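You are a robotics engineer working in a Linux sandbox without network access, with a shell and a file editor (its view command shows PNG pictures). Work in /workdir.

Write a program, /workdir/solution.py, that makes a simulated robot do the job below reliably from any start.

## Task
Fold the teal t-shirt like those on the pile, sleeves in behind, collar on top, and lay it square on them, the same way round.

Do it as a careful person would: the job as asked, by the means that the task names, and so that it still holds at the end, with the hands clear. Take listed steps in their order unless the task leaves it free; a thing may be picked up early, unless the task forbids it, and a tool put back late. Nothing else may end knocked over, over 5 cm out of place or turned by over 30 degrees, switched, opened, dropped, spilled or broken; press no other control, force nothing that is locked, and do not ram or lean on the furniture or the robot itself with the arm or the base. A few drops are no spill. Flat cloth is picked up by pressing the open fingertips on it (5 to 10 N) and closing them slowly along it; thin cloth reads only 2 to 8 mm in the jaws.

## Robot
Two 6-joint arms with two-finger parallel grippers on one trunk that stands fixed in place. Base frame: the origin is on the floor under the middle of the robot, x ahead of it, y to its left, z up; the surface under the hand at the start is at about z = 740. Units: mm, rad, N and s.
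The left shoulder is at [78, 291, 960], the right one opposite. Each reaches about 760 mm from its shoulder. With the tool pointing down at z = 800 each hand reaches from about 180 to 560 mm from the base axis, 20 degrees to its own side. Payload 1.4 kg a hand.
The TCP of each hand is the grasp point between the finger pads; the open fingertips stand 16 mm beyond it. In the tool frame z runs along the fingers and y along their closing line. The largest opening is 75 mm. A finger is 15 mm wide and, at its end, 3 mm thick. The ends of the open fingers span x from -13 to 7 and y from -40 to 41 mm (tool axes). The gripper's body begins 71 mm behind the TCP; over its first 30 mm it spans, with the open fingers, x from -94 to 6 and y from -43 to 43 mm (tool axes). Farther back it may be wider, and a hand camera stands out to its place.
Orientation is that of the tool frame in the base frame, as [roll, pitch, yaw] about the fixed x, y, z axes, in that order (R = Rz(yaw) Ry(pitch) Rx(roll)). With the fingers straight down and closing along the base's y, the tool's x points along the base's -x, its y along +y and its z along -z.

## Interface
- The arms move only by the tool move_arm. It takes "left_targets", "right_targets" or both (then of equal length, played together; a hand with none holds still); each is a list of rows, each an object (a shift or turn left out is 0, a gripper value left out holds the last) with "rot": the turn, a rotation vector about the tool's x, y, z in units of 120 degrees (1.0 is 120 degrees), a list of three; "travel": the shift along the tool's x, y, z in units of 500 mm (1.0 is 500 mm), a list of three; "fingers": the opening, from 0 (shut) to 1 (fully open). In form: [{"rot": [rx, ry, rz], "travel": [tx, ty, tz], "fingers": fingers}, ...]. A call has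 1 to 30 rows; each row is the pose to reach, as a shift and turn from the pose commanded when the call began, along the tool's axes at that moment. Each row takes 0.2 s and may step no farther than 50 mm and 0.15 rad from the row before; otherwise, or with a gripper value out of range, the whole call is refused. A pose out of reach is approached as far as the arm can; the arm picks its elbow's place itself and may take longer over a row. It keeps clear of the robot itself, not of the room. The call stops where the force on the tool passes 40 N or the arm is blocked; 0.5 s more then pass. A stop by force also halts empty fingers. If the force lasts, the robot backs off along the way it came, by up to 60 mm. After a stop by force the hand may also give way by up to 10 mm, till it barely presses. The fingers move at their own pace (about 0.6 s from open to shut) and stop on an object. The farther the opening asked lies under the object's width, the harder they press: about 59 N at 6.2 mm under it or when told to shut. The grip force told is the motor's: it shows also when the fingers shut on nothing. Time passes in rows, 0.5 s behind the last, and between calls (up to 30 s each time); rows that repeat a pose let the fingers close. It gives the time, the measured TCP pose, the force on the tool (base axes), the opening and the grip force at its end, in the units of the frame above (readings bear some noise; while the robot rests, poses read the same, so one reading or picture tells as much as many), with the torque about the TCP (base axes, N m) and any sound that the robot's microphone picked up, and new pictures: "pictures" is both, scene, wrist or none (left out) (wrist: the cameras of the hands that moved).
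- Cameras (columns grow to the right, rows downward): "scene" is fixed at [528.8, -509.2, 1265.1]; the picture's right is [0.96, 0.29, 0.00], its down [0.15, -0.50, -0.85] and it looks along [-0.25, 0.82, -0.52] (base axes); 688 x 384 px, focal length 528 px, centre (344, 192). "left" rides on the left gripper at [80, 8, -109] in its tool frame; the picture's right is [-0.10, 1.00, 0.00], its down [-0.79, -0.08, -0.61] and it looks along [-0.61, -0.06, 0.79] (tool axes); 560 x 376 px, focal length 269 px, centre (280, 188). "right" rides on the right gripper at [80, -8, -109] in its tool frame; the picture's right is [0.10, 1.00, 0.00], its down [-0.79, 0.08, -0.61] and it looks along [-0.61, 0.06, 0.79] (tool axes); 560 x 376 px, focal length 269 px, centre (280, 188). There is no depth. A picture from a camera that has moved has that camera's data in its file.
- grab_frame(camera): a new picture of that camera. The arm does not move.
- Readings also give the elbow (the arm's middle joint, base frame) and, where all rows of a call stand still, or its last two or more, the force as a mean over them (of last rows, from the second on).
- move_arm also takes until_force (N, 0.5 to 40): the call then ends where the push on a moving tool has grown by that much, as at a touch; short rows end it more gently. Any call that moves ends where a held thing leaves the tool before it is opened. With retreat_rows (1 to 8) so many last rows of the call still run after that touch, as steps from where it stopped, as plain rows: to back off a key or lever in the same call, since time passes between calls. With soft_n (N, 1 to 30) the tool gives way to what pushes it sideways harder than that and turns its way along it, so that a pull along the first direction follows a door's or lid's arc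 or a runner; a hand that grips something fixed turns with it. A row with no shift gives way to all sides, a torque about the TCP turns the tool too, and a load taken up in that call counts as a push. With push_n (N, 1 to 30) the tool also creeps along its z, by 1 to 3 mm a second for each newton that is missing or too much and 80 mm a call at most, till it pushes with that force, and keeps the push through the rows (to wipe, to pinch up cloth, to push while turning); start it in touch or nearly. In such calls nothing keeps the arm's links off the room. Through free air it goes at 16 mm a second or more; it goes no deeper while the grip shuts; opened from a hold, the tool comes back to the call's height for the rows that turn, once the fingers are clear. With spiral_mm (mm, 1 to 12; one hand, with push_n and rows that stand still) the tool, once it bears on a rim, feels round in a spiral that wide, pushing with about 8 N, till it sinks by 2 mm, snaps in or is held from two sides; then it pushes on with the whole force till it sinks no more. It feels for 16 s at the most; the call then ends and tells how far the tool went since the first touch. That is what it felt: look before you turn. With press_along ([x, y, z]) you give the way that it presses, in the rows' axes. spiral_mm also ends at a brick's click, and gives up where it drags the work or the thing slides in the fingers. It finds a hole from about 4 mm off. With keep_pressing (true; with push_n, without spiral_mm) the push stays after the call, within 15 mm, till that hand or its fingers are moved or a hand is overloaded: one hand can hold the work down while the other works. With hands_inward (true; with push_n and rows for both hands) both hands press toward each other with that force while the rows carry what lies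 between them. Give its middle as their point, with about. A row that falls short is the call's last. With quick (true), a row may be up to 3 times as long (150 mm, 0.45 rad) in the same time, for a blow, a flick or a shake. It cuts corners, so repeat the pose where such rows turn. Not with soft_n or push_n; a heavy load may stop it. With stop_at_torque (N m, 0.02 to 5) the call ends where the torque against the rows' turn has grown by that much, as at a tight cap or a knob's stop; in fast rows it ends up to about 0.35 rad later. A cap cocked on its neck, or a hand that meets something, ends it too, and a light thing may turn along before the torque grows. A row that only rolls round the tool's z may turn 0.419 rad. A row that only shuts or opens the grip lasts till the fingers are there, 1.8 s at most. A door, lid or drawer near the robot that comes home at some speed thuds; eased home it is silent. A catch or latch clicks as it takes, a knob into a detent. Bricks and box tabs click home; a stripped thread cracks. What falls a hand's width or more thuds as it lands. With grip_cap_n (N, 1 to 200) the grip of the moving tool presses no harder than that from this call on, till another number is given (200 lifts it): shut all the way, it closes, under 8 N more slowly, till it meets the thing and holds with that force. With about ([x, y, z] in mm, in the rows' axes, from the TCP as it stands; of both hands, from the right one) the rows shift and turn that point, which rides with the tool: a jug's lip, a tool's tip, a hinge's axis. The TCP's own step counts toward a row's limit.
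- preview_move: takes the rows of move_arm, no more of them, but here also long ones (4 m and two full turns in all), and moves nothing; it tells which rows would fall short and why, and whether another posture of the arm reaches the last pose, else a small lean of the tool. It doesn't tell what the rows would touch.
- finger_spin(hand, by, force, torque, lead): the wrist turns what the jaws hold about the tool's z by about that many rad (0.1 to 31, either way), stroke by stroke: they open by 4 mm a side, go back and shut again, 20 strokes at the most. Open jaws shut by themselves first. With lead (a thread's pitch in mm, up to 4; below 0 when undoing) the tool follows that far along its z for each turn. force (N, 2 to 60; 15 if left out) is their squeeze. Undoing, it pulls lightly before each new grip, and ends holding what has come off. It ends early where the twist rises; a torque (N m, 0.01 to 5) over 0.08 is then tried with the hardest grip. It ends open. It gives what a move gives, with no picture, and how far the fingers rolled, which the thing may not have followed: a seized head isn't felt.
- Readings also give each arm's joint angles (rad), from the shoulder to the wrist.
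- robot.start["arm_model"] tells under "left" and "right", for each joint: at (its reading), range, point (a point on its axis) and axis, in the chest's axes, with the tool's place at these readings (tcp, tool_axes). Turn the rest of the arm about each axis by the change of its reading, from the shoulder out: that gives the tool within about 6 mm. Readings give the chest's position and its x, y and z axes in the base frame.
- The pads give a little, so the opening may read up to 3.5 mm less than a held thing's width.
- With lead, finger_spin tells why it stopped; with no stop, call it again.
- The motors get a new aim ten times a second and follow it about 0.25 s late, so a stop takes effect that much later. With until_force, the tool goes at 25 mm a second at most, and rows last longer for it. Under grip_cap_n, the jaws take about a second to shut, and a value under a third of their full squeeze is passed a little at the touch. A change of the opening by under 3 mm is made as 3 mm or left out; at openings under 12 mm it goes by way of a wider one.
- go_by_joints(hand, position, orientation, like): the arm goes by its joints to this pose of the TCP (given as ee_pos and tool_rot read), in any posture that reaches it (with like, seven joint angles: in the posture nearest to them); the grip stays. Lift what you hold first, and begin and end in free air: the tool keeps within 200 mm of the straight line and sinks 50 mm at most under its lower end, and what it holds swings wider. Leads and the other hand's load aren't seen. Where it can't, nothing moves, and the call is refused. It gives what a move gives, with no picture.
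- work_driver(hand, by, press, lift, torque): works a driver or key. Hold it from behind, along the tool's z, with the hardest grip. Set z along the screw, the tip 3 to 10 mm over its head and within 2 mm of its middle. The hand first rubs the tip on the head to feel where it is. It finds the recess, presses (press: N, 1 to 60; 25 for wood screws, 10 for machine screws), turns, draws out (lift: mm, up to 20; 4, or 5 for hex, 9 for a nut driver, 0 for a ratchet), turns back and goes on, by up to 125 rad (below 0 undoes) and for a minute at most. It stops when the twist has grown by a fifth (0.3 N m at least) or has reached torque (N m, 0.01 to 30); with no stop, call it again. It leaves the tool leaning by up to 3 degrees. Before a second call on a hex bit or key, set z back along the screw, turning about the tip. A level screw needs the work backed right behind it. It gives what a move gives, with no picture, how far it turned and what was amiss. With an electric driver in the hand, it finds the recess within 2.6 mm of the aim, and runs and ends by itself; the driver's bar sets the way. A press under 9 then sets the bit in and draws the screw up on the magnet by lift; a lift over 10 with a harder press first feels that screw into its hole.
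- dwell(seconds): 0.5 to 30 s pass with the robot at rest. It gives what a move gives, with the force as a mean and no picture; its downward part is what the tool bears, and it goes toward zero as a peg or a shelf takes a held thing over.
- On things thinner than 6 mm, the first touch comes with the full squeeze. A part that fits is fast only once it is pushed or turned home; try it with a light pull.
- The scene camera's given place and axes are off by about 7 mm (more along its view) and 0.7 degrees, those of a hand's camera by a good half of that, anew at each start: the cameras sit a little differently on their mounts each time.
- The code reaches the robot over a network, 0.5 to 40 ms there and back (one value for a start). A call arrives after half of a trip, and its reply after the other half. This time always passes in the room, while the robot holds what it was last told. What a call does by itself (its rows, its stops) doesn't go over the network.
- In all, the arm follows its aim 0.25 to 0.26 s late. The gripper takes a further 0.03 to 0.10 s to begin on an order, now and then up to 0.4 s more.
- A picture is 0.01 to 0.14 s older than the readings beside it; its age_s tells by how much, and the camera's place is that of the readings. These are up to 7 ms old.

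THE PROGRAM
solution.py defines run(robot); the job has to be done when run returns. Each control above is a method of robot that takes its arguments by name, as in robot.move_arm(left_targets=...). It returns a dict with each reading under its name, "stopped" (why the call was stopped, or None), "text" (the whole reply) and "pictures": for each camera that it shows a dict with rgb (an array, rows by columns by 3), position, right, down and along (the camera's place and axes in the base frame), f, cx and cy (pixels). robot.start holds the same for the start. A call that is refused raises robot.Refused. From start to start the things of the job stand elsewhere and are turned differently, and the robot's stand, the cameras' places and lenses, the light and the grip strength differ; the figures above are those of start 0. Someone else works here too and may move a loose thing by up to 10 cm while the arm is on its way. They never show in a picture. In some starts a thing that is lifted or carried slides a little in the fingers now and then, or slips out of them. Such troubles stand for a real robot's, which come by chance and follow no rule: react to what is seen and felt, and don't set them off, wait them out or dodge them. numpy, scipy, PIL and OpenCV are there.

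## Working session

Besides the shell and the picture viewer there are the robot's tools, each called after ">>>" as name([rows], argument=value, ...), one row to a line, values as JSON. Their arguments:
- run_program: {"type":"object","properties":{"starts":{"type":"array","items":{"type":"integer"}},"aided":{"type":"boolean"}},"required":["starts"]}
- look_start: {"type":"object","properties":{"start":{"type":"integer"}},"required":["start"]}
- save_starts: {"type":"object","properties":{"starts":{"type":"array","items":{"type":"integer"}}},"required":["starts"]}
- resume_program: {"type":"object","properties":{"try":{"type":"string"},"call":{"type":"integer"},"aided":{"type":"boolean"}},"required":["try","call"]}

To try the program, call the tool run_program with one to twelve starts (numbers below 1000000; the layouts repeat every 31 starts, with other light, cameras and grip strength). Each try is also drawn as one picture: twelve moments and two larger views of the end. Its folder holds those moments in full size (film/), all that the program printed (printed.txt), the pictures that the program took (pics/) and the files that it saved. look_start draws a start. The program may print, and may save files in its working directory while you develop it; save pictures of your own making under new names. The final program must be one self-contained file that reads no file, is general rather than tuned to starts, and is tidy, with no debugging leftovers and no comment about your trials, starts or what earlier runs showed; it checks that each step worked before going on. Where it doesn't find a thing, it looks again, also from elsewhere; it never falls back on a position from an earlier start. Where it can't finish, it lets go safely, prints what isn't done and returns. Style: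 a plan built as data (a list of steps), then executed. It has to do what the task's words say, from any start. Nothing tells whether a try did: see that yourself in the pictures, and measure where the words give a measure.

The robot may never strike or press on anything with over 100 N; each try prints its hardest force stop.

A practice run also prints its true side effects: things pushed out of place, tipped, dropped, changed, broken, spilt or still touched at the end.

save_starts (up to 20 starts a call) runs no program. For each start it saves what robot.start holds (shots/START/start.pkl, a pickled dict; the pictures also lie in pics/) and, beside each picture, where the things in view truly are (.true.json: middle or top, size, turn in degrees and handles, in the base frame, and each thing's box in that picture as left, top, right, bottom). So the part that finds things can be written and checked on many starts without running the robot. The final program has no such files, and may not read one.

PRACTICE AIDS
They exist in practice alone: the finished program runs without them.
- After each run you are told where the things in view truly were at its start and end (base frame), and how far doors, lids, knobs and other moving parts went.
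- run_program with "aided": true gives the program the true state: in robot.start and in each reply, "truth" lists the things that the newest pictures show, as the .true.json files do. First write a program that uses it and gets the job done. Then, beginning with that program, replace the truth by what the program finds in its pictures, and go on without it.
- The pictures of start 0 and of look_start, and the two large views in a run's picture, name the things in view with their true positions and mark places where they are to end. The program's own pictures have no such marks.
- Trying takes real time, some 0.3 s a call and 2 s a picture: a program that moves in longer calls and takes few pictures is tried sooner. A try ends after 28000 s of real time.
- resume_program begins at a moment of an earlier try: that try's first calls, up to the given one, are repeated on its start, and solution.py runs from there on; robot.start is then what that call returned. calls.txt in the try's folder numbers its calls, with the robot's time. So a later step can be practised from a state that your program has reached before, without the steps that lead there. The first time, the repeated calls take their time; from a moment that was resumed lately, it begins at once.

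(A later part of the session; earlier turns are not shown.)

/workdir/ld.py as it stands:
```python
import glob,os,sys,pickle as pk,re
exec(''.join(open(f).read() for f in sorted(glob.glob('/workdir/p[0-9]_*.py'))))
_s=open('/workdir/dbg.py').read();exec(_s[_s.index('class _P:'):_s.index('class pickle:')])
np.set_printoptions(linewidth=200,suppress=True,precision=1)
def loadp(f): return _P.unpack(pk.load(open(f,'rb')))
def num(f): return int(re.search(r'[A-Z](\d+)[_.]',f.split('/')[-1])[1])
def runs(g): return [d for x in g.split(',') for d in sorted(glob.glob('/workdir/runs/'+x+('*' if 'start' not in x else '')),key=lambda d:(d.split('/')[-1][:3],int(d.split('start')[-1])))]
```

```bash
cd /workdir; cat gw.py z2.py ft.py; python3 z1.py 060; python3 z3.py 060; python3 z2.py 060
```

```text
# gw.py RUNS STEP [cols] : top views after a step in the TRUE top pile shirt's frame
from cv import *
from tv import ortho
T=[];st=sys.argv[2]
for d in runs(sys.argv[1]):
    fs=sorted(glob.glob(f'{d}/fit_{st}*.pkl'),key=num)
    if not fs: print(d,'none');continue
    f=fs[-1];views,guess,cal,others,sh=loadp(f);lg=open(d+'/log.txt').read()
    t=re.findall(r'truth own (.*) ext (.*) neck (\S+) top (\S+) \| piles (\S+) ?(\S*)',lg.split('END '+st)[0])[-1];fr=Frame(*map(float,t[4].split(',')))
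    v=[v for v in views if v.name=='right'][-1];im=cv2.imread(f.replace('fit_','').replace('.pkl','_right.jpg'));s=1.0;H=150;W=135
    im=ortho(v,cal,im,fr,H,W,795,s)[0];im=np.ascontiguousarray(np.clip(im*(125/np.percentile(im[...,1],60)),0,255).astype('u1'))
    px=lambda uv:(int((W-uv[1])/s),int((H-uv[0])/s))
    for e,c in((0,(0,255,0)),(25,(0,255,255))): cv2.rectangle(im,px((114.5+e,94.5+e)),px((-114.5-e,-94.5-e)),c,1)
    ext=fr.to_local(np.array(eval(t[1])));ext=ext[np.argsort(np.arctan2(ext[:,1],ext[:,0]))];neck=fr.to_local(np.array(eval(t[2])));hem=fr.to_local(np.array(eval(t[0])))
    for p in ext: cv2.circle(im,px(p),2,(0,0,255),-1)
    cv2.circle(im,px(neck),2,(255,0,255),-1)
    var=re.findall(r'variant (.*)',lg);b=sh.box()[0]
    cv2.putText(im,d.split('/')[-1].replace('start','')+' '+(var[-1] if var else '')+' top'+t[3][:3],(2,12),0,.45,(255,255,255),1);T.append(im)
    low=Frame(*map(float,t[5].split(','))) if t[5] else fr;g=lambda a:' '.join('%4.0f,%4.0f'%tuple(p) for p in a)
    home=re.findall(r'piles ([-\d,]+)',lg)[0]
    print('%-11s'%d.split('/')[-1],'ext',g(ext),'neck',g([neck]),'top',t[3][:3],'fit',g([fr.to_local([b.x,b.y])]),'%4.1f'%(b.angle-fr.angle),'| low',g([fr.to_local([low.x,low.y])]),'%3.0f'%(low.angle-fr.angle),'| pile',t[4],'home',home)
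n=int(sys.argv[3]) if len(sys.argv)>3 else 6
T+=[0*T[0]]*(-len(T)%n);cv2.imwrite('/workdir/pics/m.png',np.vstack([np.hstack(T[i:i+n]) for i in range(0,len(T),n)]))
from ld import *
for d in runs(sys.argv[1]):
    lg=open(d+'/log.txt').read()
    if 'END F' not in lg or not os.path.exists(d+'/stateE.pkl'): continue
    job=loadp(d+'/stateE.pkl')[-1];b,L,W=job.shirt.box();b2=loadp(d+'/stateF.pkl')[-1].shirt.box()[0]
    ls=lg.split('STEP F')[1].split('END F')[0].split('\n')
    P={};G={};n=0;down={}
    for l in ls:
        m=re.findall(r'\| ([lr]) (\S+) lag (\S+) F\S+ g([\d.]+)',l)
        if m and all(float(x[3])<12 for x in m) and float(m[0][1].split(',')[2])>800: break
        for h,p,lag,g in m:
            if float(g)<12: down[h]=P[h];n+=1
            P[h]=np.array(p.split(','),float);G[h]=float(g)
    else: continue
    t=re.findall(r'truth own (.*) ext (.*) neck (\S+) top (\S+) ',lg.split('END F')[0])
    def sh(t,fr):
        ext=fr.to_local(np.array(eval(t[1])));return ext[np.argsort(np.arctan2(ext[:,1],ext[:,0]))],fr.to_local(np.array(eval(t[2]))),fr.to_local(np.array(eval(t[0])))
    e0,n0,o0=sh(t[-2],b);e1,n1,o1=sh(t[-1],b)
    u0=L*(HALF_SHARE-.5);gl,gr=b.to_local(P['l'])-[u0,0],b.to_local(P['r'])-[u0,0];dl,dr=b.to_local(down['l'])-[u0,0],b.to_local(down['r'])-[u0,0]
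    ang=lambda e:np.degrees(np.arctan2(e[0,0]-e[3,0],e[3,1]-e[0,1]))
    cen=lambda e,i,j:(e[i]+e[j])/2
    m1=cen(e1,0,3);ax=Frame(*m1,bearing(cen(e1,1,2)-m1));hem=ax.to_local(o1[:2])
    first=re.findall(r'STEP D.*?\| l (\S+)',lg,re.S)[0]
    print(d[-11:],'W%3.0f'%W,'L' if float(first.split(',')[0])>400 else 'R','n%d'%n,'down l %3.0f r %3.0f'%(dl[0],dr[0]),'grip l %3.0f,%3.0f r %3.0f,%3.0f'%(gl[0],W/2-gl[1],gr[0],W/2+gr[1]),'gap',G['l'],G['r'],'| du %3.0f'%(gl[0]-gr[0]),
     '| strip hem ang %4.1f ax %4.1f'%(ang(e0),bearing(cen(e0,1,2)-cen(e0,0,3))),'| edge ang %4.1f axis %4.1f skew %4.1f'%(ang(e1),ax.angle,ang(e1)-ax.angle),'hem v %3.0f u %3.0f,%3.0f'%(hem[:,1].mean(),*hem[:,0]),'wid near %3.0f far %3.0f (was %3.0f)'%(e1[3,1]-e1[0,1],e1[2,1]-e1[1,1],e0[2,1]-e0[1,1]),'neck %3.0f,%3.0f'%tuple(ax.to_local(n1)))
from ld import *
for d in runs(sys.argv[1]):
  lg=open(d+'/log.txt').read();o=d[-11:]
  for st in sys.argv[2]:
    if not os.path.exists(d+f'/state{st}.pkl'): continue
    sh=loadp(d+f'/state{st}.pkl')[-1].shirt;fr,L,W=sh.box();t=re.findall(r'truth own (.*) ext (.*) neck (\S+) top (\S+) ',lg.split('END '+st)[0])[-1]
    ext=fr.to_local(np.array(eval(t[1])));ext=ext[np.argsort(np.arctan2(ext[:,1],ext[:,0]))];own=fr.to_local(np.array(eval(t[0])));nk=fr.to_local(np.array(eval(t[2])))
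    f=lambda a:' '.join('%4.0f,%4.0f'%tuple(p) for p in a)
    o+=' | %s %3.0fx%3.0f a%5.1f fl%5.1f ext %s hem %s neck %s top %s'%(st,L,W,fr.angle,sh.frame.angle-fr.angle,f(ext),f(own[:2]),f([nk]),t[3][:3])
  print(o)
060_start34 W193 L236 grip l  24, 26 r  24, 21 gap 4.2 3.6 | du   0 dv  -3 | edge ang  0.3 ->  0.8 edge mid -114,  0 -> -116,  2 neck 108, -2 -> 102,  3 | line 265, -7 a-2.2 top  -1, -0,-0.4
060_start38 W186 L238 grip l  15, 24 r  20, 28 gap 5.0 5.2 | du  -5 dv   2 | edge ang -3.1 -> -5.6 edge mid -116,  6 -> -127,  7 neck 106, -2 ->  92,-22 | line 284, -4 a-1.0 top  -3, -0, 0.8
060_start40 W181 L239 grip l  22, 24 r  26, 21 gap 3.5 3.7 | du  -4 dv  -1 | edge ang  1.6 ->  3.6 edge mid -120, -6 -> -122, -6 neck  98,-10 ->  99, -5 | line 273,-19 a-3.1 top  -7, -4, 1.2
060_start44 W189 L239 grip l  27, 25 r  22, 22 gap 4.4 4.0 | du   5 dv  -1 | edge ang  1.3 ->  5.3 edge mid -110, -3 -> -111, -2 neck 109, -2 -> 109, 14 | line 276, 15 a 2.5 top  -2, -3,-1.2
060_start45 W187 L236 grip l  24, 25 r  24, 21 gap 4.4 4.4 | du   0 dv  -2 | edge ang  1.3 ->  1.7 edge mid -116, -4 -> -122, -2 neck 101, -5 ->  98,  3 | line 277, -2 a-0.7 top  -1, -5,-0.2
060_start47 W182 L235 grip l  24, 26 r  12, 35 gap 5.0 3.3 | du  12 dv   4 | edge ang -3.8 -> -6.2 edge mid -113,  7 -> -124,  2 neck 102,  0 ->  88,-21 | line 271,-19 a-4.0 top  -3, -4, 0.0
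060_start48 W184 L236 grip l  22, 26 r  23, 20 gap 4.6 3.2 | du  -1 dv  -3 | edge ang -0.7 -> -0.0 edge mid -117,  3 -> -116,  3 neck 103,  1 -> 100, 16 | line 268,-11 a-2.5 top  -5, -4, 0.1
060_start50 W187 L240 grip l  25, 26 r  23, 36 gap 3.9 4.3 | du   2 dv   5 | edge ang -2.7 -> -5.5 edge mid -117,  7 -> -124,  4 neck 106, -4 ->  86,-33 | line 276,-10 a-2.9 top  -3,  2, 2.2
060_start53 W186 L241 grip l  28, 29 r  12, 18 gap 5.7 2.7 | du  16 dv  -6 | edge ang  2.0 ->  1.7 edge mid -117,  5 -> -121,  9 neck 106, 14 -> 103, 29 | line 275,-10 a-2.0 top  -3, -2, 0.7
060_start55 W180 L240 grip l  25, 26 r  23, 19 gap 4.8 3.6 | du   2 dv  -3 | edge ang -2.9 -> -2.0 edge mid -121,  6 -> -119,  7 neck  96, -1 ->  97,  8 | line 268, -5 a-1.4 top  -7, -3, 0.5
060_start57 W188 L239 grip l  23, 25 r  23, 28 gap 5.8 3.2 | du   1 dv   1 | edge ang  3.3 ->  0.1 edge mid -118,  1 -> -118,  6 neck  96, 10 ->  95,  6 | line 273, -7 a-2.0 top  -7,  1,-0.7
060_start59 W180 L233 grip l  12, 23 r  11, 17 gap 3.3 2.8 | du   2 dv  -3 | edge ang  3.7 ->  5.4 edge mid -117, -6 -> -114, -4 neck  97, -4 -> 100, 17 | line 272,  7 a 1.2 top  -1,  0,-1.6
060_start34  | l n13,15 local   1.3, 95.6 fit  -0.0, 92.3 true   3.7, 84.9 inset 16.1 gap 4.2 | r n13,15 local   1.6, 94.6 fit   0.0, 92.3 true   4.5, 84.9 inset 15.2 gap 3.6
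060_start38  | l n 3,14 local   4.8, 88.8 fit   3.3, 91.6 true   7.5, 88.2 inset 12.6 gap 5.0 | r n11, 8 local   0.0, 81.1 fit  -3.3, 91.6 true  -1.4, 75.6 inset  4.9 gap 2.0
060_start40  | l n13,16 local   2.4, 87.5 fit  -0.6, 84.3 true  -2.6, 74.6 inset 13.9 gap 3.5 | r n 4,15 local   1.7, 87.8 fit   0.6, 84.3 true   2.0, 86.1 inset 14.2 gap 3.7
060_start44  | l n12,15 local   4.4, 92.1 fit   2.9, 92.8 true   7.9, 83.7 inset 14.4 gap 4.4 | r n13,14 local   2.2, 80.8 fit  -2.9, 92.8 true  11.7, 90.2 inset  3.2 gap 4.0
060_start45  | l n11,14 local  -0.8, 90.0 fit  -0.8, 91.7 true  -0.4, 79.9 inset 13.4 gap 4.4 | r n14,16 local   3.2, 91.8 fit   0.8, 91.7 true   3.5, 88.0 inset 15.3 gap 4.4
060_start47  | l n15,15 local   3.6, 91.8 fit   2.3, 87.3 true   9.3, 86.8 inset 17.9 gap 5.0 | r n10, 7 local  -2.6, 68.5 fit  -2.3, 87.3 true  -1.3, 73.0 inset -5.4 gap 1.3
060_start48  | l n 9,16 local   4.6, 93.5 fit   2.2, 88.1 true   2.1, 82.2 inset 18.5 gap 4.6 | r n10,16 local   2.1, 92.4 fit  -2.2, 88.1 true   0.3, 75.2 inset 17.4 gap 3.2
060_start50  | l n 8,12 local   6.2, 97.4 fit   8.1, 92.7 true   6.8, 87.2 inset 20.8 gap 3.9 | r n 7,10 local  -0.5, 69.1 fit  -8.1, 92.7 true  -0.7, 72.9 inset -7.5 gap 2.0
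060_start53  | l n12,14 local  -1.2, 86.7 fit   1.1, 89.1 true   0.2, 88.4 inset 10.5 gap 5.7 | r n 3,15 local  10.0, 87.7 fit  -1.1, 89.1 true   6.2, 78.8 inset 11.5 gap 2.7
060_start55  | l n14,15 local   2.5, 87.8 fit   3.3, 85.5 true   2.9, 87.3 inset 15.0 gap 4.8 | r n13,16 local  -0.7, 88.7 fit  -3.3, 85.5 true  -5.2, 75.1 inset 15.9 gap 3.6
060_start57  | l n11,16 local   0.3, 91.1 fit  -1.6, 87.8 true  -4.0, 83.9 inset 14.2 gap 5.8 | r n16,15 local   1.2, 88.5 fit   1.6, 87.8 true   5.6, 82.4 inset 11.6 gap 2.3
060_start59  | l n19,14 local  -0.2, 87.4 fit  -0.8, 77.2 true  -5.5, 69.9 inset 14.1 gap 3.3 | r n 6,14 local   3.2, 83.5 fit   0.8, 77.2 true   4.3, 82.4 inset 10.2 gap 2.8
local-true [-0.   7.7] [3.4 5.4] fit-true [-0.7  5.3] [3.4 3.9] box 4.7074039484340915 5.106779199282722
local-true [-0.6  4.2] [3.6 7.4] fit-true [-4.1  8. ] [4.  7.1] box 4.2871843147652395 5.392930803974559
060_start34 W175 R n2 down l   5 r   7 grip l  11, 29 r  10, 26 gap 4.2 3.3 | du   0 | strip hem ang  1.0 ax -0.4 | edge ang  2.1 axis  1.3 skew  0.8 hem v   2 u 179,170 wid near 170 far 195 (was 181) neck 222,  2
060_start38 W159 L n2 down l   5 r   9 grip l  13, 26 r  13, 29 gap 3.5 7.5 | du  -1 | strip hem ang  5.6 ax  0.3 | edge ang -1.0 axis  0.9 skew -1.9 hem v -24 u 180,155 wid near 163 far 189 (was 177) neck 222, -5
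060_start40 W164 L n2 down l   1 r   5 grip l   9, 26 r  11, 29 gap 3.5 3.9 | du  -2 | strip hem ang  2.9 ax -0.2 | edge ang  1.9 axis  0.8 skew  1.1 hem v   9 u 172,143 wid near 161 far 187 (was 165) neck 219, -3
060_start44 W171 R n2 down l   3 r   7 grip l  10, 31 r  13, 27 gap 3.5 4.0 | du  -3 | strip hem ang -0.3 ax -0.2 | edge ang  3.2 axis  2.1 skew  1.1 hem v  -3 u 177,169 wid near 174 far 196 (was 190) neck 220,  0
060_start45 W174 R n2 down l   4 r   6 grip l   8, 29 r  10, 26 gap 4.0 4.0 | du  -2 | strip hem ang -1.9 ax -0.3 | edge ang  2.0 axis -0.5 skew  2.6 hem v  10 u 139,153 wid near 165 far 184 (was 182) neck 217,  5
060_start47 W165 L n2 down l   8 r   4 grip l   6, 26 r  12, 28 gap 4.6 5.0 | du  -6 | strip hem ang  3.7 ax -0.7 | edge ang  1.4 axis  0.3 skew  1.1 hem v -20 u 157,165 wid near 152 far 185 (was 176) neck 222,  3
060_start48 W170 L n2 down l   2 r   6 grip l   6, 25 r   9, 28 gap 3.6 3.4 | du  -2 | strip hem ang  2.0 ax -0.8 | edge ang -0.1 axis  0.2 skew -0.4 hem v -22 u 140,175 wid near 158 far 188 (was 179) neck 220, -4
060_start50 W168 L n2 down l   4 r   5 grip l   4, 27 r  12, 28 gap 3.9 3.9 | du  -8 | strip hem ang  2.0 ax  0.3 | edge ang -0.7 axis  0.8 skew -1.5 hem v -16 u 162,178 wid near 162 far 188 (was 171) neck 224, -5
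060_start53 W172 R n2 down l   7 r   4 grip l  14, 31 r  12, 27 gap 4.2 4.6 | du   2 | strip hem ang  0.1 ax  0.1 | edge ang  0.8 axis -0.5 skew  1.2 hem v  -8 u 159,171 wid near 170 far 190 (was 183) neck 223,  7
060_start55 W169 L n2 down l   7 r   5 grip l  10, 27 r  10, 27 gap 6.4 5.8 | du  -0 | strip hem ang  0.7 ax  0.5 | edge ang -2.8 axis -0.5 skew -2.3 hem v  -9 u 152,145 wid near 162 far 170 (was 170) neck 217, -4
060_start57 W171 R n2 down l   6 r   4 grip l  14, 30 r  10, 26 gap 6.1 3.2 | du   4 | strip hem ang -0.6 ax -0.1 | edge ang  3.2 axis  0.4 skew  2.8 hem v  -6 u 165,160 wid near 165 far 202 (was 186) neck 215,  6
060_start59 W167 L n2 down l   1 r   4 grip l   4, 25 r  11, 28 gap 3.7 3.5 | du  -7 | strip hem ang  1.7 ax -0.8 | edge ang  1.4 axis -0.6 skew  2.0 hem v   3 u 160,179 wid near 153 far 199 (was 178) neck 217, -0
```

```bash
cd /workdir; python3 gw.py '060*' K; ls runs/060_start44 | head -100 | tr '\n' ' '
```

```text
060_start34 ext -113, -87   88,-104   83, 111 -116,  89 neck  103,   2 top 811 fit    4,  -6 -4.5 | low    9,   2   0 | pile 461,-313,19 home 461,-309,21
060_start38 ext -134, -71   74,-119   95,  82 -113,  81 neck   96, -29 top 814 fit    4, -18 -7.0 | low   12,   2  -3 | pile 394,-543,17 home 388,-578,27
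060_start40 ext -103, -89  101, -96   83, 100 -121,  74 neck  105,  -5 top 815 fit    7,  -3  0.5 | low    7,   3   0 | pile 518,-505,36 home 498,-509,34
060_start44 ext -100, -92  104, -84   78, 116 -122,  82 neck  109,  17 top 812 fit    1,   1  4.8 | low   11,  14   3 | pile 326,-338,7 home 325,-325,10
060_start45 ext -118, -82   94, -85   83, 105 -124,  84 neck   99,   9 top 815 fit   -5,   6  2.0 | low   12,   5   0 | pile 376,-304,2 home 373,-301,7
060_start47 ext -133, -77   73,-108   85,  92 -112,  89 neck   90, -19 top 816 fit   -1,  -7 -3.9 | low   10,  -9  -1 | pile 405,-545,-8 home 392,-545,-6
060_start48 ext -109, -79  105, -77   91, 111 -110,  92 neck  105,  22 top 813 fit    6,   7  1.4 | low    6,   5   2 | pile 323,-534,-33 home 329,-536,-26
060_start50 ext -139, -82   53,-136   89,  67 -109,  86 neck   81, -52 top 818 fit   -9, -19 -8.2 | low    9,  -7  -2 | pile 472,-586,-10 home 480,-586,-12
060_start53 ext -117, -74   99, -76   97, 101 -122,  99 neck  105,  31 top 812 fit    5,  12  0.3 | low   13,  15   3 | pile 478,-376,-28 home 498,-373,-26
060_start55 ext -116, -71   94, -78   90, 106 -110,  93 neck  103,  10 top 814 fit    7,   4 -1.0 | low    8,  -2  -1 | pile 447,-496,-1 home 439,-493,4
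060_start57 ext -114, -81   83,-107   93,  99 -112,  89 neck  102,   2 top 816 fit    8,  -1 -4.1 | low   13,   0  -1 | pile 490,-378,-19 home 497,-368,-19
060_start59 ext -103, -92   99, -91   69, 110 -123,  62 neck  100,  14 top 814 fit    2,  -3  3.9 | low   -0,  -1   4 | pile 464,-632,18 home 454,-630,22
A0_left.jpg A0_right.jpg A0_scene.jpg A1_left.jpg A1_right.jpg A1_scene.jpg A2_left.jpg A2_right.jpg A2_scene.jpg B0_right.jpg B0_scene.jpg B1_right.jpg B1_scene.jpg B2_right.jpg B2_scene.jpg C0_right.jpg C1_left.jpg C1_right.jpg C1_scene.jpg D0_left.jpg D0_right.jpg D1_left.jpg D1_right.jpg D1_scene.jpg D2_left.jpg D2_right.jpg D2_scene.jpg D3_left.jpg D3_right.jpg D3_scene.jpg D4_left.jpg D4_right.jpg D4_scene.jpg E0_left.jpg E0_right.jpg E1_left.jpg E1_right.jpg E1_scene.jpg E2_left.jpg E2_right.jpg E2_scene.jpg E3_left.jpg E3_right.jpg E3_scene.jpg E4_left.jpg E4_right.jpg E4_scene.jpg F0_left.jpg F0_right.jpg F1_left.jpg F1_right.jpg F1_scene.jpg F2_left.jpg F2_right.jpg F2_scene.jpg F3_left.jpg F3_right.jpg F3_scene.jpg F4_left.jpg F4_right.jpg F4_scene.jpg F5_left.jpg F5_right.jpg F5_scene.jpg G0_right.jpg G1_left.jpg G1_right.jpg G1_scene.jpg H0_right.jpg H0_scene.jpg H1_right.jpg H1_scene.jpg H2_right.jpg H2_scene.jpg I0_right.jpg I0_scene.jpg I10_right.jpg I10_scene.jpg I11_right.jpg I11_scene.jpg I12_right.jpg I12_scene.jpg I13_right.jpg I13_scene.jpg I14_right.jpg I14_scene.jpg I1_right.jpg I1_scene.jpg I2_right.jpg I2_scene.jpg I3_right.jpg I3_scene.jpg I4_right.jpg I4_scene.jpg I5_right.jpg I5_scene.jpg I6_right.jpg I6_scene.jpg I7_right.jpg I7_scene.jpg 
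```

View /workdir/pics/m.png

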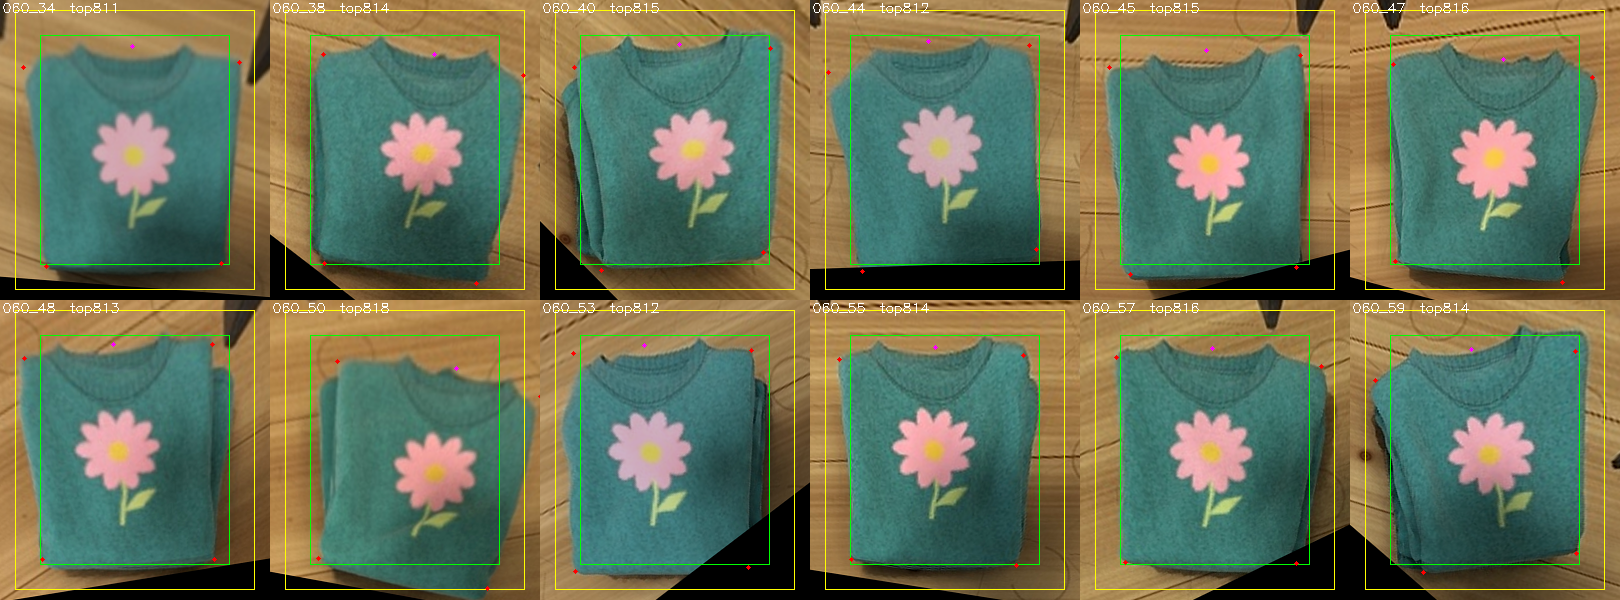

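```bash
cd /workdir; ls runs/060_start44 | grep -v jpg | tr '\n' ' '; ls runs/060_start44/pics | tail -5; cat runs/060_start44/printed.txt; cat shots/0/pics/000_scene.true.json | head -c 3000
```

```text
calls.txt film film.png fit_A1.pkl fit_A2.pkl fit_B0.pkl fit_B2.pkl fit_C0.pkl fit_C1.pkl fit_D0.pkl fit_D4.pkl fit_E4.pkl fit_F5.pkl fit_G1.pkl fit_H0.pkl fit_H2.pkl fit_I0.pkl fit_I11.pkl fit_I12.pkl fit_I14.pkl fit_I2.pkl fit_I3.pkl fit_I5.pkl fit_I6.pkl fit_I8.pkl fit_I9.pkl fit_J7.pkl fit_K2.pkl fit_K5.pkl fit_K8.pkl log.txt pics printed.txt solution.py stateA.pkl stateB.pkl stateC.pkl stateD.pkl stateE.pkl stateF.pkl stateG.pkl stateH.pkl stateI.pkl stateJ.pkl stateK.pkl stateL.pkl 159_scene.png
160_right.json
160_right.png
160_scene.json
160_scene.png
{"time_s": 0.0, "things": [{"name": "teal t-shirt", "centre": [488.0, 23.0, 742.0], "corners": [[236.0, 156.0, 742.0], [282.0, -174.0, 742.0], [637.0, -211.0, 743.0], [567.0, 289.0, 743.0]], "top_z": 749.0, "own_corners": [[236.0, 156.0, 742.0], [282.0, -174.0, 742.0], [637.0, -211.0, 743.0], [567.0, 289.0, 743.0]], "lies_open": 1.0, "neck": [689.0, 51.0, 742.0], "box": [236, 221, 619, 384]}, {"name": "folded teal t-shirt", "centre": [380.0, -452.0, 771.0], "size": [189.0, 229.0, 21.0], "yaw": -90.0, "tilt": 0, "foot_top_z": [761.0, 782.0]}, {"name": "folded teal t-shirt", "centre": [390.0, -449.0, 750.0], "size": [189.0, 229.0, 21.0], "yaw": -92.0, "tilt": 0, "foot_top_z": [738.0, 762.0]}]}
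```

```bash
cd /workdir; sed -n '/STEP J/,$p' runs/060_start44/log.txt | cut -c1-220; cat tv.py dry.py
```

```text
STEP J lay the shirt on the pile
   c106 t263   | l 560,25,848,-85,34,1 lag 6,-1,9,0,1,0 F6,-1,2 g47.1 | r 569,-132,843,95,33,-1 lag 2,-3,4,0,-0,-0 F-12,-2,-1 g47.1
   c107 t264 [J0]  | l 563,23,794,-85,34,1 lag 8,-3,11,0,1,1 F4,-2,1 g47.1 | r 573,-129,791,95,33,-1 lag 5,0,8,0,-0,-1 F0,-1,2 g47.1
  undisturbed True
   c108 t265   | l 558,26,764,-85,33,-0 lag 10,-4,13,0,1,1 F0,0,2 g47.1 | r 567,-130,761,95,33,0 lag 5,-0,8,0,-0,-1 F0,-1,1 g47.1
   c109 t267   | l 565,22,745,-85,34,2 lag 19,-8,34,0,2,3 F-0,1,7 g46.9 | r 573,-126,744,95,34,-1 lag 10,3,29,-0,1,-2 F-1,-1,8 g46.9
   c110 t268 [J1]  | l 575,20,745,-85,35,4 lag 30,-10,34,1,3,5 F-4,2,6 g4.4 | r 582,-123,744,95,34,-3 lag 19,6,30,-0,1,-4 F-0,-1,7 g4.0
   c111 t270 [J2]  | l 542,27,857,-85,33,13 lag 4,-5,-4,0,1,-1 F9,-4,-0 g4.4 | r 555,-131,861,95,34,-13 lag -1,2,-6,-0,1,1 F7,2,-1 g4.0
   c112 t273 [J3]  | l 376,11,879,-88,32,20 lag 6,-4,2,-0,0,-1 F5,-4,-1 g4.4 | r 380,-149,877,93,34,-20 lag -1,1,-4,0,1,1 F3,0,-1 g4.0
   c113 t276 [J4]  | l 291,6,803,-86,33,25 lag 9,-7,9,1,1,1 F-0,-1,2 g4.4 | r 298,-152,799,92,33,-28 lag 1,3,1,-0,1,-0 F1,-0,2 g4.0
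   c114 t281   | l 291,6,801,-87,33,25 lag 8,-6,8,0,1,0 F0,0,1 g22.4 | r 299,-154,799,92,32,-28 lag 2,2,1,0,0,-0 F-1,-0,1 g22.9
   c115 t282   | l 280,23,819,-87,33,25 lag 8,-5,3,0,1,0 F2,-2,-2 g22.4 | r 290,-172,820,93,32,-29 lag 3,1,1,-0,0,-0 F2,1,-0 g22.9
   c116 t283   | l 278,28,905,-87,32,24 lag 6,-0,-1,-0,-0,-0 F0,0,-3 g22.4 | r 285,-173,906,93,32,-28 lag -2,-1,-3,0,-0,0 F1,-1,-3 g22.9
   c117 t286   | l 382,378,981,-20,15,0 lag 2,-2,2,0,0,0 F0,-1,-0 g74.8
   c118 t289 [J5]  | r 272,-73,1038,0,11,1 lag 1,-1,-2,0,0,0 F-2,-3,-2 g75.0
   c119 t293 [J6]  | r 386,-190,1032,90,11,-4 lag -0,-0,1,0,-0,-0 F-1,-0,0 g75.0
   c120 t295 [J7]  | r 308,-154,1044,45,9,0 lag 3,1,-2,0,0,0 F3,1,3 g75.0
  locate 6 [ 71.4 -96.7   5.1 216.7  96.2 110.8 213.   79.2  97.5] m0.91 box [399.9 -59.7   4.6 231.2 191.9]
  truth own [[467, -5, 788], [479, -97, 788], [431, -12, 791], [452, -92, 795]] ext [[275, 13], [298, -162], [503, -151], [481, 53]] neck 506,-50,783 top 811.0 | piles 396,-72,1 407,-65,2
  END J call 120 real 1026
STEP K put the pile back in its place
  PUSH [397.7 -68.5   2.2] way -90 L 120 swing -32 -> [ 369.1 -183.4  -30.2] open 1.0 [428.1  23.7 740.   92.2   0.    0. ] | truth 396,-72,1 407,-65,2
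   c121 t297   | l 383,378,982,-20,15,0 lag 3,-2,2,0,0,0 F-2,-2,-1 g74.8
   c122 t299   | r 425,47,850,92,9,-0 lag -0,-4,2,-0,0,0 F-7,-7,-1 g75.0
   c123 t302   | r 431,57,741,92,9,-0 lag 4,3,18,0,1,-0 F2,0,6 g75.0
   c124 t306   | r 456,-102,756,61,-4,-1 lag 12,21,8,1,4,-1 F5,6,3 g75.0
   c125 t308   | r 474,-76,770,61,-3,-1 lag 3,0,3,0,1,-1 F4,4,0 g75.0
   c126 t309   | r 467,-80,925,62,4,-3 lag -1,1,-8,-0,-1,-0 F-3,-1,-2 g75.0
   c127 t312 [K0]  | r 268,-138,1038,-11,10,1 lag 2,1,-1,0,-0,0 F3,1,2 g75.0
   c128 t315 [K1]  | r 355,-278,1031,78,10,-3 lag -1,-1,-1,-0,-0,-0 F-3,0,-3 g75.0
   c129 t318 [K2]  | r 286,-226,1045,33,10,0 lag 3,2,0,-0,0,0 F3,0,1 g75.0
  locate 6 [ 75.2 -54.5 -22.1 212.2  95.1 111.9 209.6  78.7  97.2] m0.86 box [ 382.4 -170.7  -22.3  235.1  191.5]
  PUSH [ 376.5 -177.6  -24.7] way -90 L 150 swing 36 -> [ 359.3 -324.1   11.3] open 1.0 [372.6 -75.6 740.   65.3  -8.    0. ] | truth 372,-178,-26 382,-172,-23
   c130 t319   | l 383,378,982,-20,15,0 lag 3,-2,3,0,0,0 F-2,-1,-1 g74.8
   c131 t321   | r 385,-48,852,65,-8,0 lag -0,1,3,-0,0,0 F-1,-2,1 g75.0
   c132 t324   | r 388,-46,740,65,-7,-0 lag 3,3,16,-0,1,-0 F-1,-2,6 g75.0
   c133 t328   | r 298,-237,742,101,-7,-0 lag 1,8,-3,0,1,-0 F3,3,-3 g75.0
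   c134 t330   | r 292,-210,750,102,-7,0 lag -1,-2,-3,-0,-0,0 F-0,-2,-1 g75.0
   c135 t331   | r 290,-212,914,102,-7,1 lag -2,-1,-5,-0,-0,0 F-1,-2,-2 g75.0
   c136 t336 [K3]  | r 274,-247,1032,-38,10,2 lag 0,2,-3,1,-1,-0 F-1,-1,-2 g75.0
   c137 t339 [K4]  | r 288,-412,1029,51,9,-3 lag -1,2,0,-0,-0,-0 F-1,1,-1 g75.0
   c138 t341 [K5]  | r 247,-334,1039,6,11,-0 lag 1,1,-0,-0,0,0 F-1,-1,1 g75.0
  locate 6 [  38.8 -401.6   11.9  219.3   92.5  100.8  215.5   85.6  102.1] m0.89 box [ 363.  -331.6   10.9  228.6  190.5]
  PUSH [ 361.8 -340.6    8.5] way 180 L 40 swing 0 -> [ 322.3 -346.5    8.5] open 1.0 [ 482.5 -322.6  740.     8.5   -8.     0. ] | truth 361,-333,6 370,-318,9
   c139 t343   | l 384,378,982,-20,15,0 lag 4,-2,3,0,0,0 F-1,-1,-1 g74.8
   c140 t345   | r 509,-319,849,9,-4,0 lag -3,-1,-1,0,-0,0 F-3,-0,-2 g75.0
   c141 t348   | r 516,-318,738,9,-3,0 lag 5,-0,14,0,1,-0 F-0,-0,5 g74.8
   c142 t350   | r 454,-326,744,9,-6,0 lag 12,3,-2,-0,2,-0 F5,1,-1 g75.0
   c143 t351   | r 484,-324,759,9,-5,0 lag 1,-3,4,-0,1,-0 F-5,0,2 g75.0
   c144 t353   | r 481,-325,921,9,-3,-0 lag 2,-0,-3,-0,-0,-0 F-4,0,-1 g75.0
   c145 t355 [K6]  | r 261,-258,1030,-42,11,3 lag 3,1,-1,0,-0,0 F1,0,0 g75.0
   c146 t359 [K7]  | r 264,-424,1024,47,9,-3 lag -1,1,-2,-0,-0,-0 F-2,2,-2 g75.0
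   c147 t361 [K8]  | r 228,-342,1035,3,12,-0 lag 1,1,1,0,0,0 F2,-1,2 g75.0
  locate 6 [   6.3 -415.8   13.6  217.2   94.1   99.2  211.6   84.5  103.9] m0.90 box [ 327.  -337.1   11.8  231.7  190.8]
  truth own [[389, -266, 788], [411, -358, 788], [355, -278, 791], [383, -355, 795]] ext [[195, -271], [238, -441], [440, -409], [389, -213]] neck 432,-308,783 top 812.0 | piles 326,-338,7 335,-323,10
  END K call 147 real 1178
STEP L take the hands away
   c148 t363   | l 384,378,982,-20,15,0 lag 4,-2,3,0,0,0 F-1,-1,-0 g74.8 | r 378,-478,998,-10,15,-0 lag -2,2,-1,0,0,-0 F-4,3,-4 g75.0
  truth own [[389, -266, 788], [411, -358, 788], [355, -278, 791], [383, -355, 795]] ext [[195, -271], [238, -441], [440, -409], [389, -213]] neck 432,-308,783 top 812.0 | piles 326,-338,7 335,-323,10
  END L call 148 real 1179
from ld import *
def ortho(v,cal,im,fr,hu,hv,z,s):
    pl,ax=v.corrected(cal);U,V=np.meshgrid(np.arange(hu,-hu,-s),np.arange(hv,-hv,-s),indexing='ij');P=fr.to_world(np.stack([U,V],-1))
    d=(np.dstack([P,0*U+z])-pl)@ax;uv=d[...,:2]/d[...,2:]*v.focal+v.centre-.5
    return cv2.remap(im,uv[...,0].astype('f4'),uv[...,1].astype('f4'),cv2.INTER_CUBIC),V
def tile(d,st,s=1.3,H=250,k=-1):
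    fs=sorted(glob.glob(f'{d}/fit_{st}*.pkl'),key=num)
    if not fs: return None
    f=fs[k];views,guess,cal,others,sh=loadp(f);n=num(f);two=len(sh.lay.folded)==2
    fr=sh.box()[0] if two else Frame(*sh.frame.at(225,-85*sum(sh.lay.folded))[:2],sh.frame.angle);hv=135 if two else 200 if sh.lay.folded else 280
    small=sh.numbers[3]>100
    if small: s=s*150/H;H=150
    last={v.name:v for v in views};o={c:ortho(v,cal,cv2.imread(f'{d}/{st}{n}_{c}.jpg'),fr,H,hv,TABLE+sh.lay.print_height*.8,s) for c,v in last.items() if c!='scene' and os.path.exists(f'{d}/{st}{n}_{c}.jpg')}
    im=o['right'][0]
    if 'left' in o:
        L,V=o['left'];w=np.clip(.5+V/30,0,1)[...,None];L=L*(np.median(im,axis=(0,1))/np.median(L,axis=(0,1)));im=w*L+(1-w)*im
    im=np.ascontiguousarray(np.clip(im*(125/np.percentile(im[...,1],60)),0,255).astype('u1'))
    for u,v in fr.to_local(sh.outline()): cv2.circle(im,(int((hv-v)/s),int((H-u)/s)),2,(0,0,255),-1)
    cv2.putText(im,d.split('/')[-1].replace('start','')+' '+st+(' %.0fx%.0f'%sh.box()[1:] if two else ''),(2,12),0,.45,(255,255,255),1);return im
if __name__=='__main__':
    T=[t for d in runs(sys.argv[1]) for st in sys.argv[2] for t in [tile(d,st,float(sys.argv[3]) if len(sys.argv)>3 else 1.5)] if t is not None];rows=[[]]
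    for t in T:
        if sum(x.shape[1] for x in rows[-1])+t.shape[1]>1700: rows.append([])
        rows[-1].append(t)
    h=min(t.shape[0] for t in T);rows=[np.hstack([t[:h] for t in r]) for r in rows];W=max(r.shape[1] for r in rows)
    cv2.imwrite('/workdir/pics/m.png',np.vstack([np.pad(r,((0,0),(0,W-r.shape[1]),(0,0))) for r in rows]))
# dry run of the first steps against saved pictures is not possible; this only checks the motion layer
import sys,pickle as pk,os
os.makedirs('/tmp/d',exist_ok=True);os.chdir('/tmp/d')
exec(open('/workdir/solution.py').read())
class Fake:
    class Refused(Exception): pass
    def __init__(s,n): s.start=pk.load(open(f'/workdir/shots/{n}/start.pkl','rb'));s.c=dict(s.start)
    def grab_frame(s,camera): return {"pictures":{camera:{"rgb":np.zeros((4,4,3),"u1")}}}
    def move_arm(s,**k):
        s.c=dict(s.c);s.c['pictures']={}
        for h in HANDS:
            if h+'_targets' in k:
                rows=k[h+'_targets'];T=np.array([[0,0,0]]+[r['travel'] for r in rows])*500;W=Rotation.from_rotvec(np.array([[0,0,0]]+[r['rot'] for r in rows])*np.radians(120))
                assert np.linalg.norm(np.diff(T,axis=0),axis=1).max()<50 and (W[:-1].inv()*W[1:]).magnitude().max()<.15
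                R=Rotation.from_euler('xyz',s.c[h+'_tool_rot']);s.c[h+'_ee_pos']=s.c[h+'_ee_pos']+R.apply(T[-1]);s.c[h+'_tool_rot']=(R*W[-1]).as_euler('xyz');n=len(rows)
                if 'fingers' in rows[-1]: s.c[h+'_finger_gap']=max(4,75*rows[-1]['fingers'])
        s.c['clock']+=.2*n+.5
        return s.c
import json
from importlib import import_module
sys.path.insert(0,'/workdir');tframe=import_module('v0').tframe
for n in map(int,sys.argv[1:]):
    log('START',n);f=Fake(n);job=Job(Spy(f));t=[t for t in json.load(open(f'/workdir/shots/{n}/pics/000_left.true.json'))['things'] if 'own_corners' in t][0];o,a=tframe(t);job.shirt=Shape(FLAT,Frame(*o,np.degrees(a)))
    PP={7:(388,-578,27),17:(329,-536,-26),19:(480,-586,-12),0:(380,-452,0),1:(409,-442,-11),2:(432,-429,-27),3:(461,-310,21),4:(429,-439,22),5:(452,-422,-18),6:(420,-410,0),8:(394,-436,28),9:(498,-509,34),10:(394,-312,-10),11:(281,-466,-17),12:(447,-378,20),13:(325,-325,10),14:(373,-301,7),15:(451,-367,-16),16:(392,-545,-6),18:(457,-308,-30),20:(429,-432,30),21:(373,-413,-11),23:(379,-361,-23),24:(439,-493,4),25:(419,-483,22),26:(497,-367,-19),27:(419,-449,-4),29:(482,-442,-10),30:(379,-407,-12),22:(498,-373,-26),28:(454,-630,22)}
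    job.pile=Shape(PILE,Frame(*Frame(*PP.get(n,PP[0])).at(-332)[:2],PP.get(n,PP[0])[2]));Job.locate=lambda s,v,g,o:[setattr(g,'match',1),g][1]
    if os.environ.get('G'): job.shirt=Shape(BUNDLE,Frame(65,0,0))
    Job.spots_shirt=lambda s,v,g:[setattr(s,'shirt',g)];flower_in_place=lambda *a:True;Job.undisturbed=lambda s,v:True;seat_cameras=lambda *a:0
    execute(job,[_wrap(i,*s) for i,s in enumerate(PLAN) if i in(range(6,20) if os.environ.get("G") else (0,2,3,4,5,*range(6,20)))])
```

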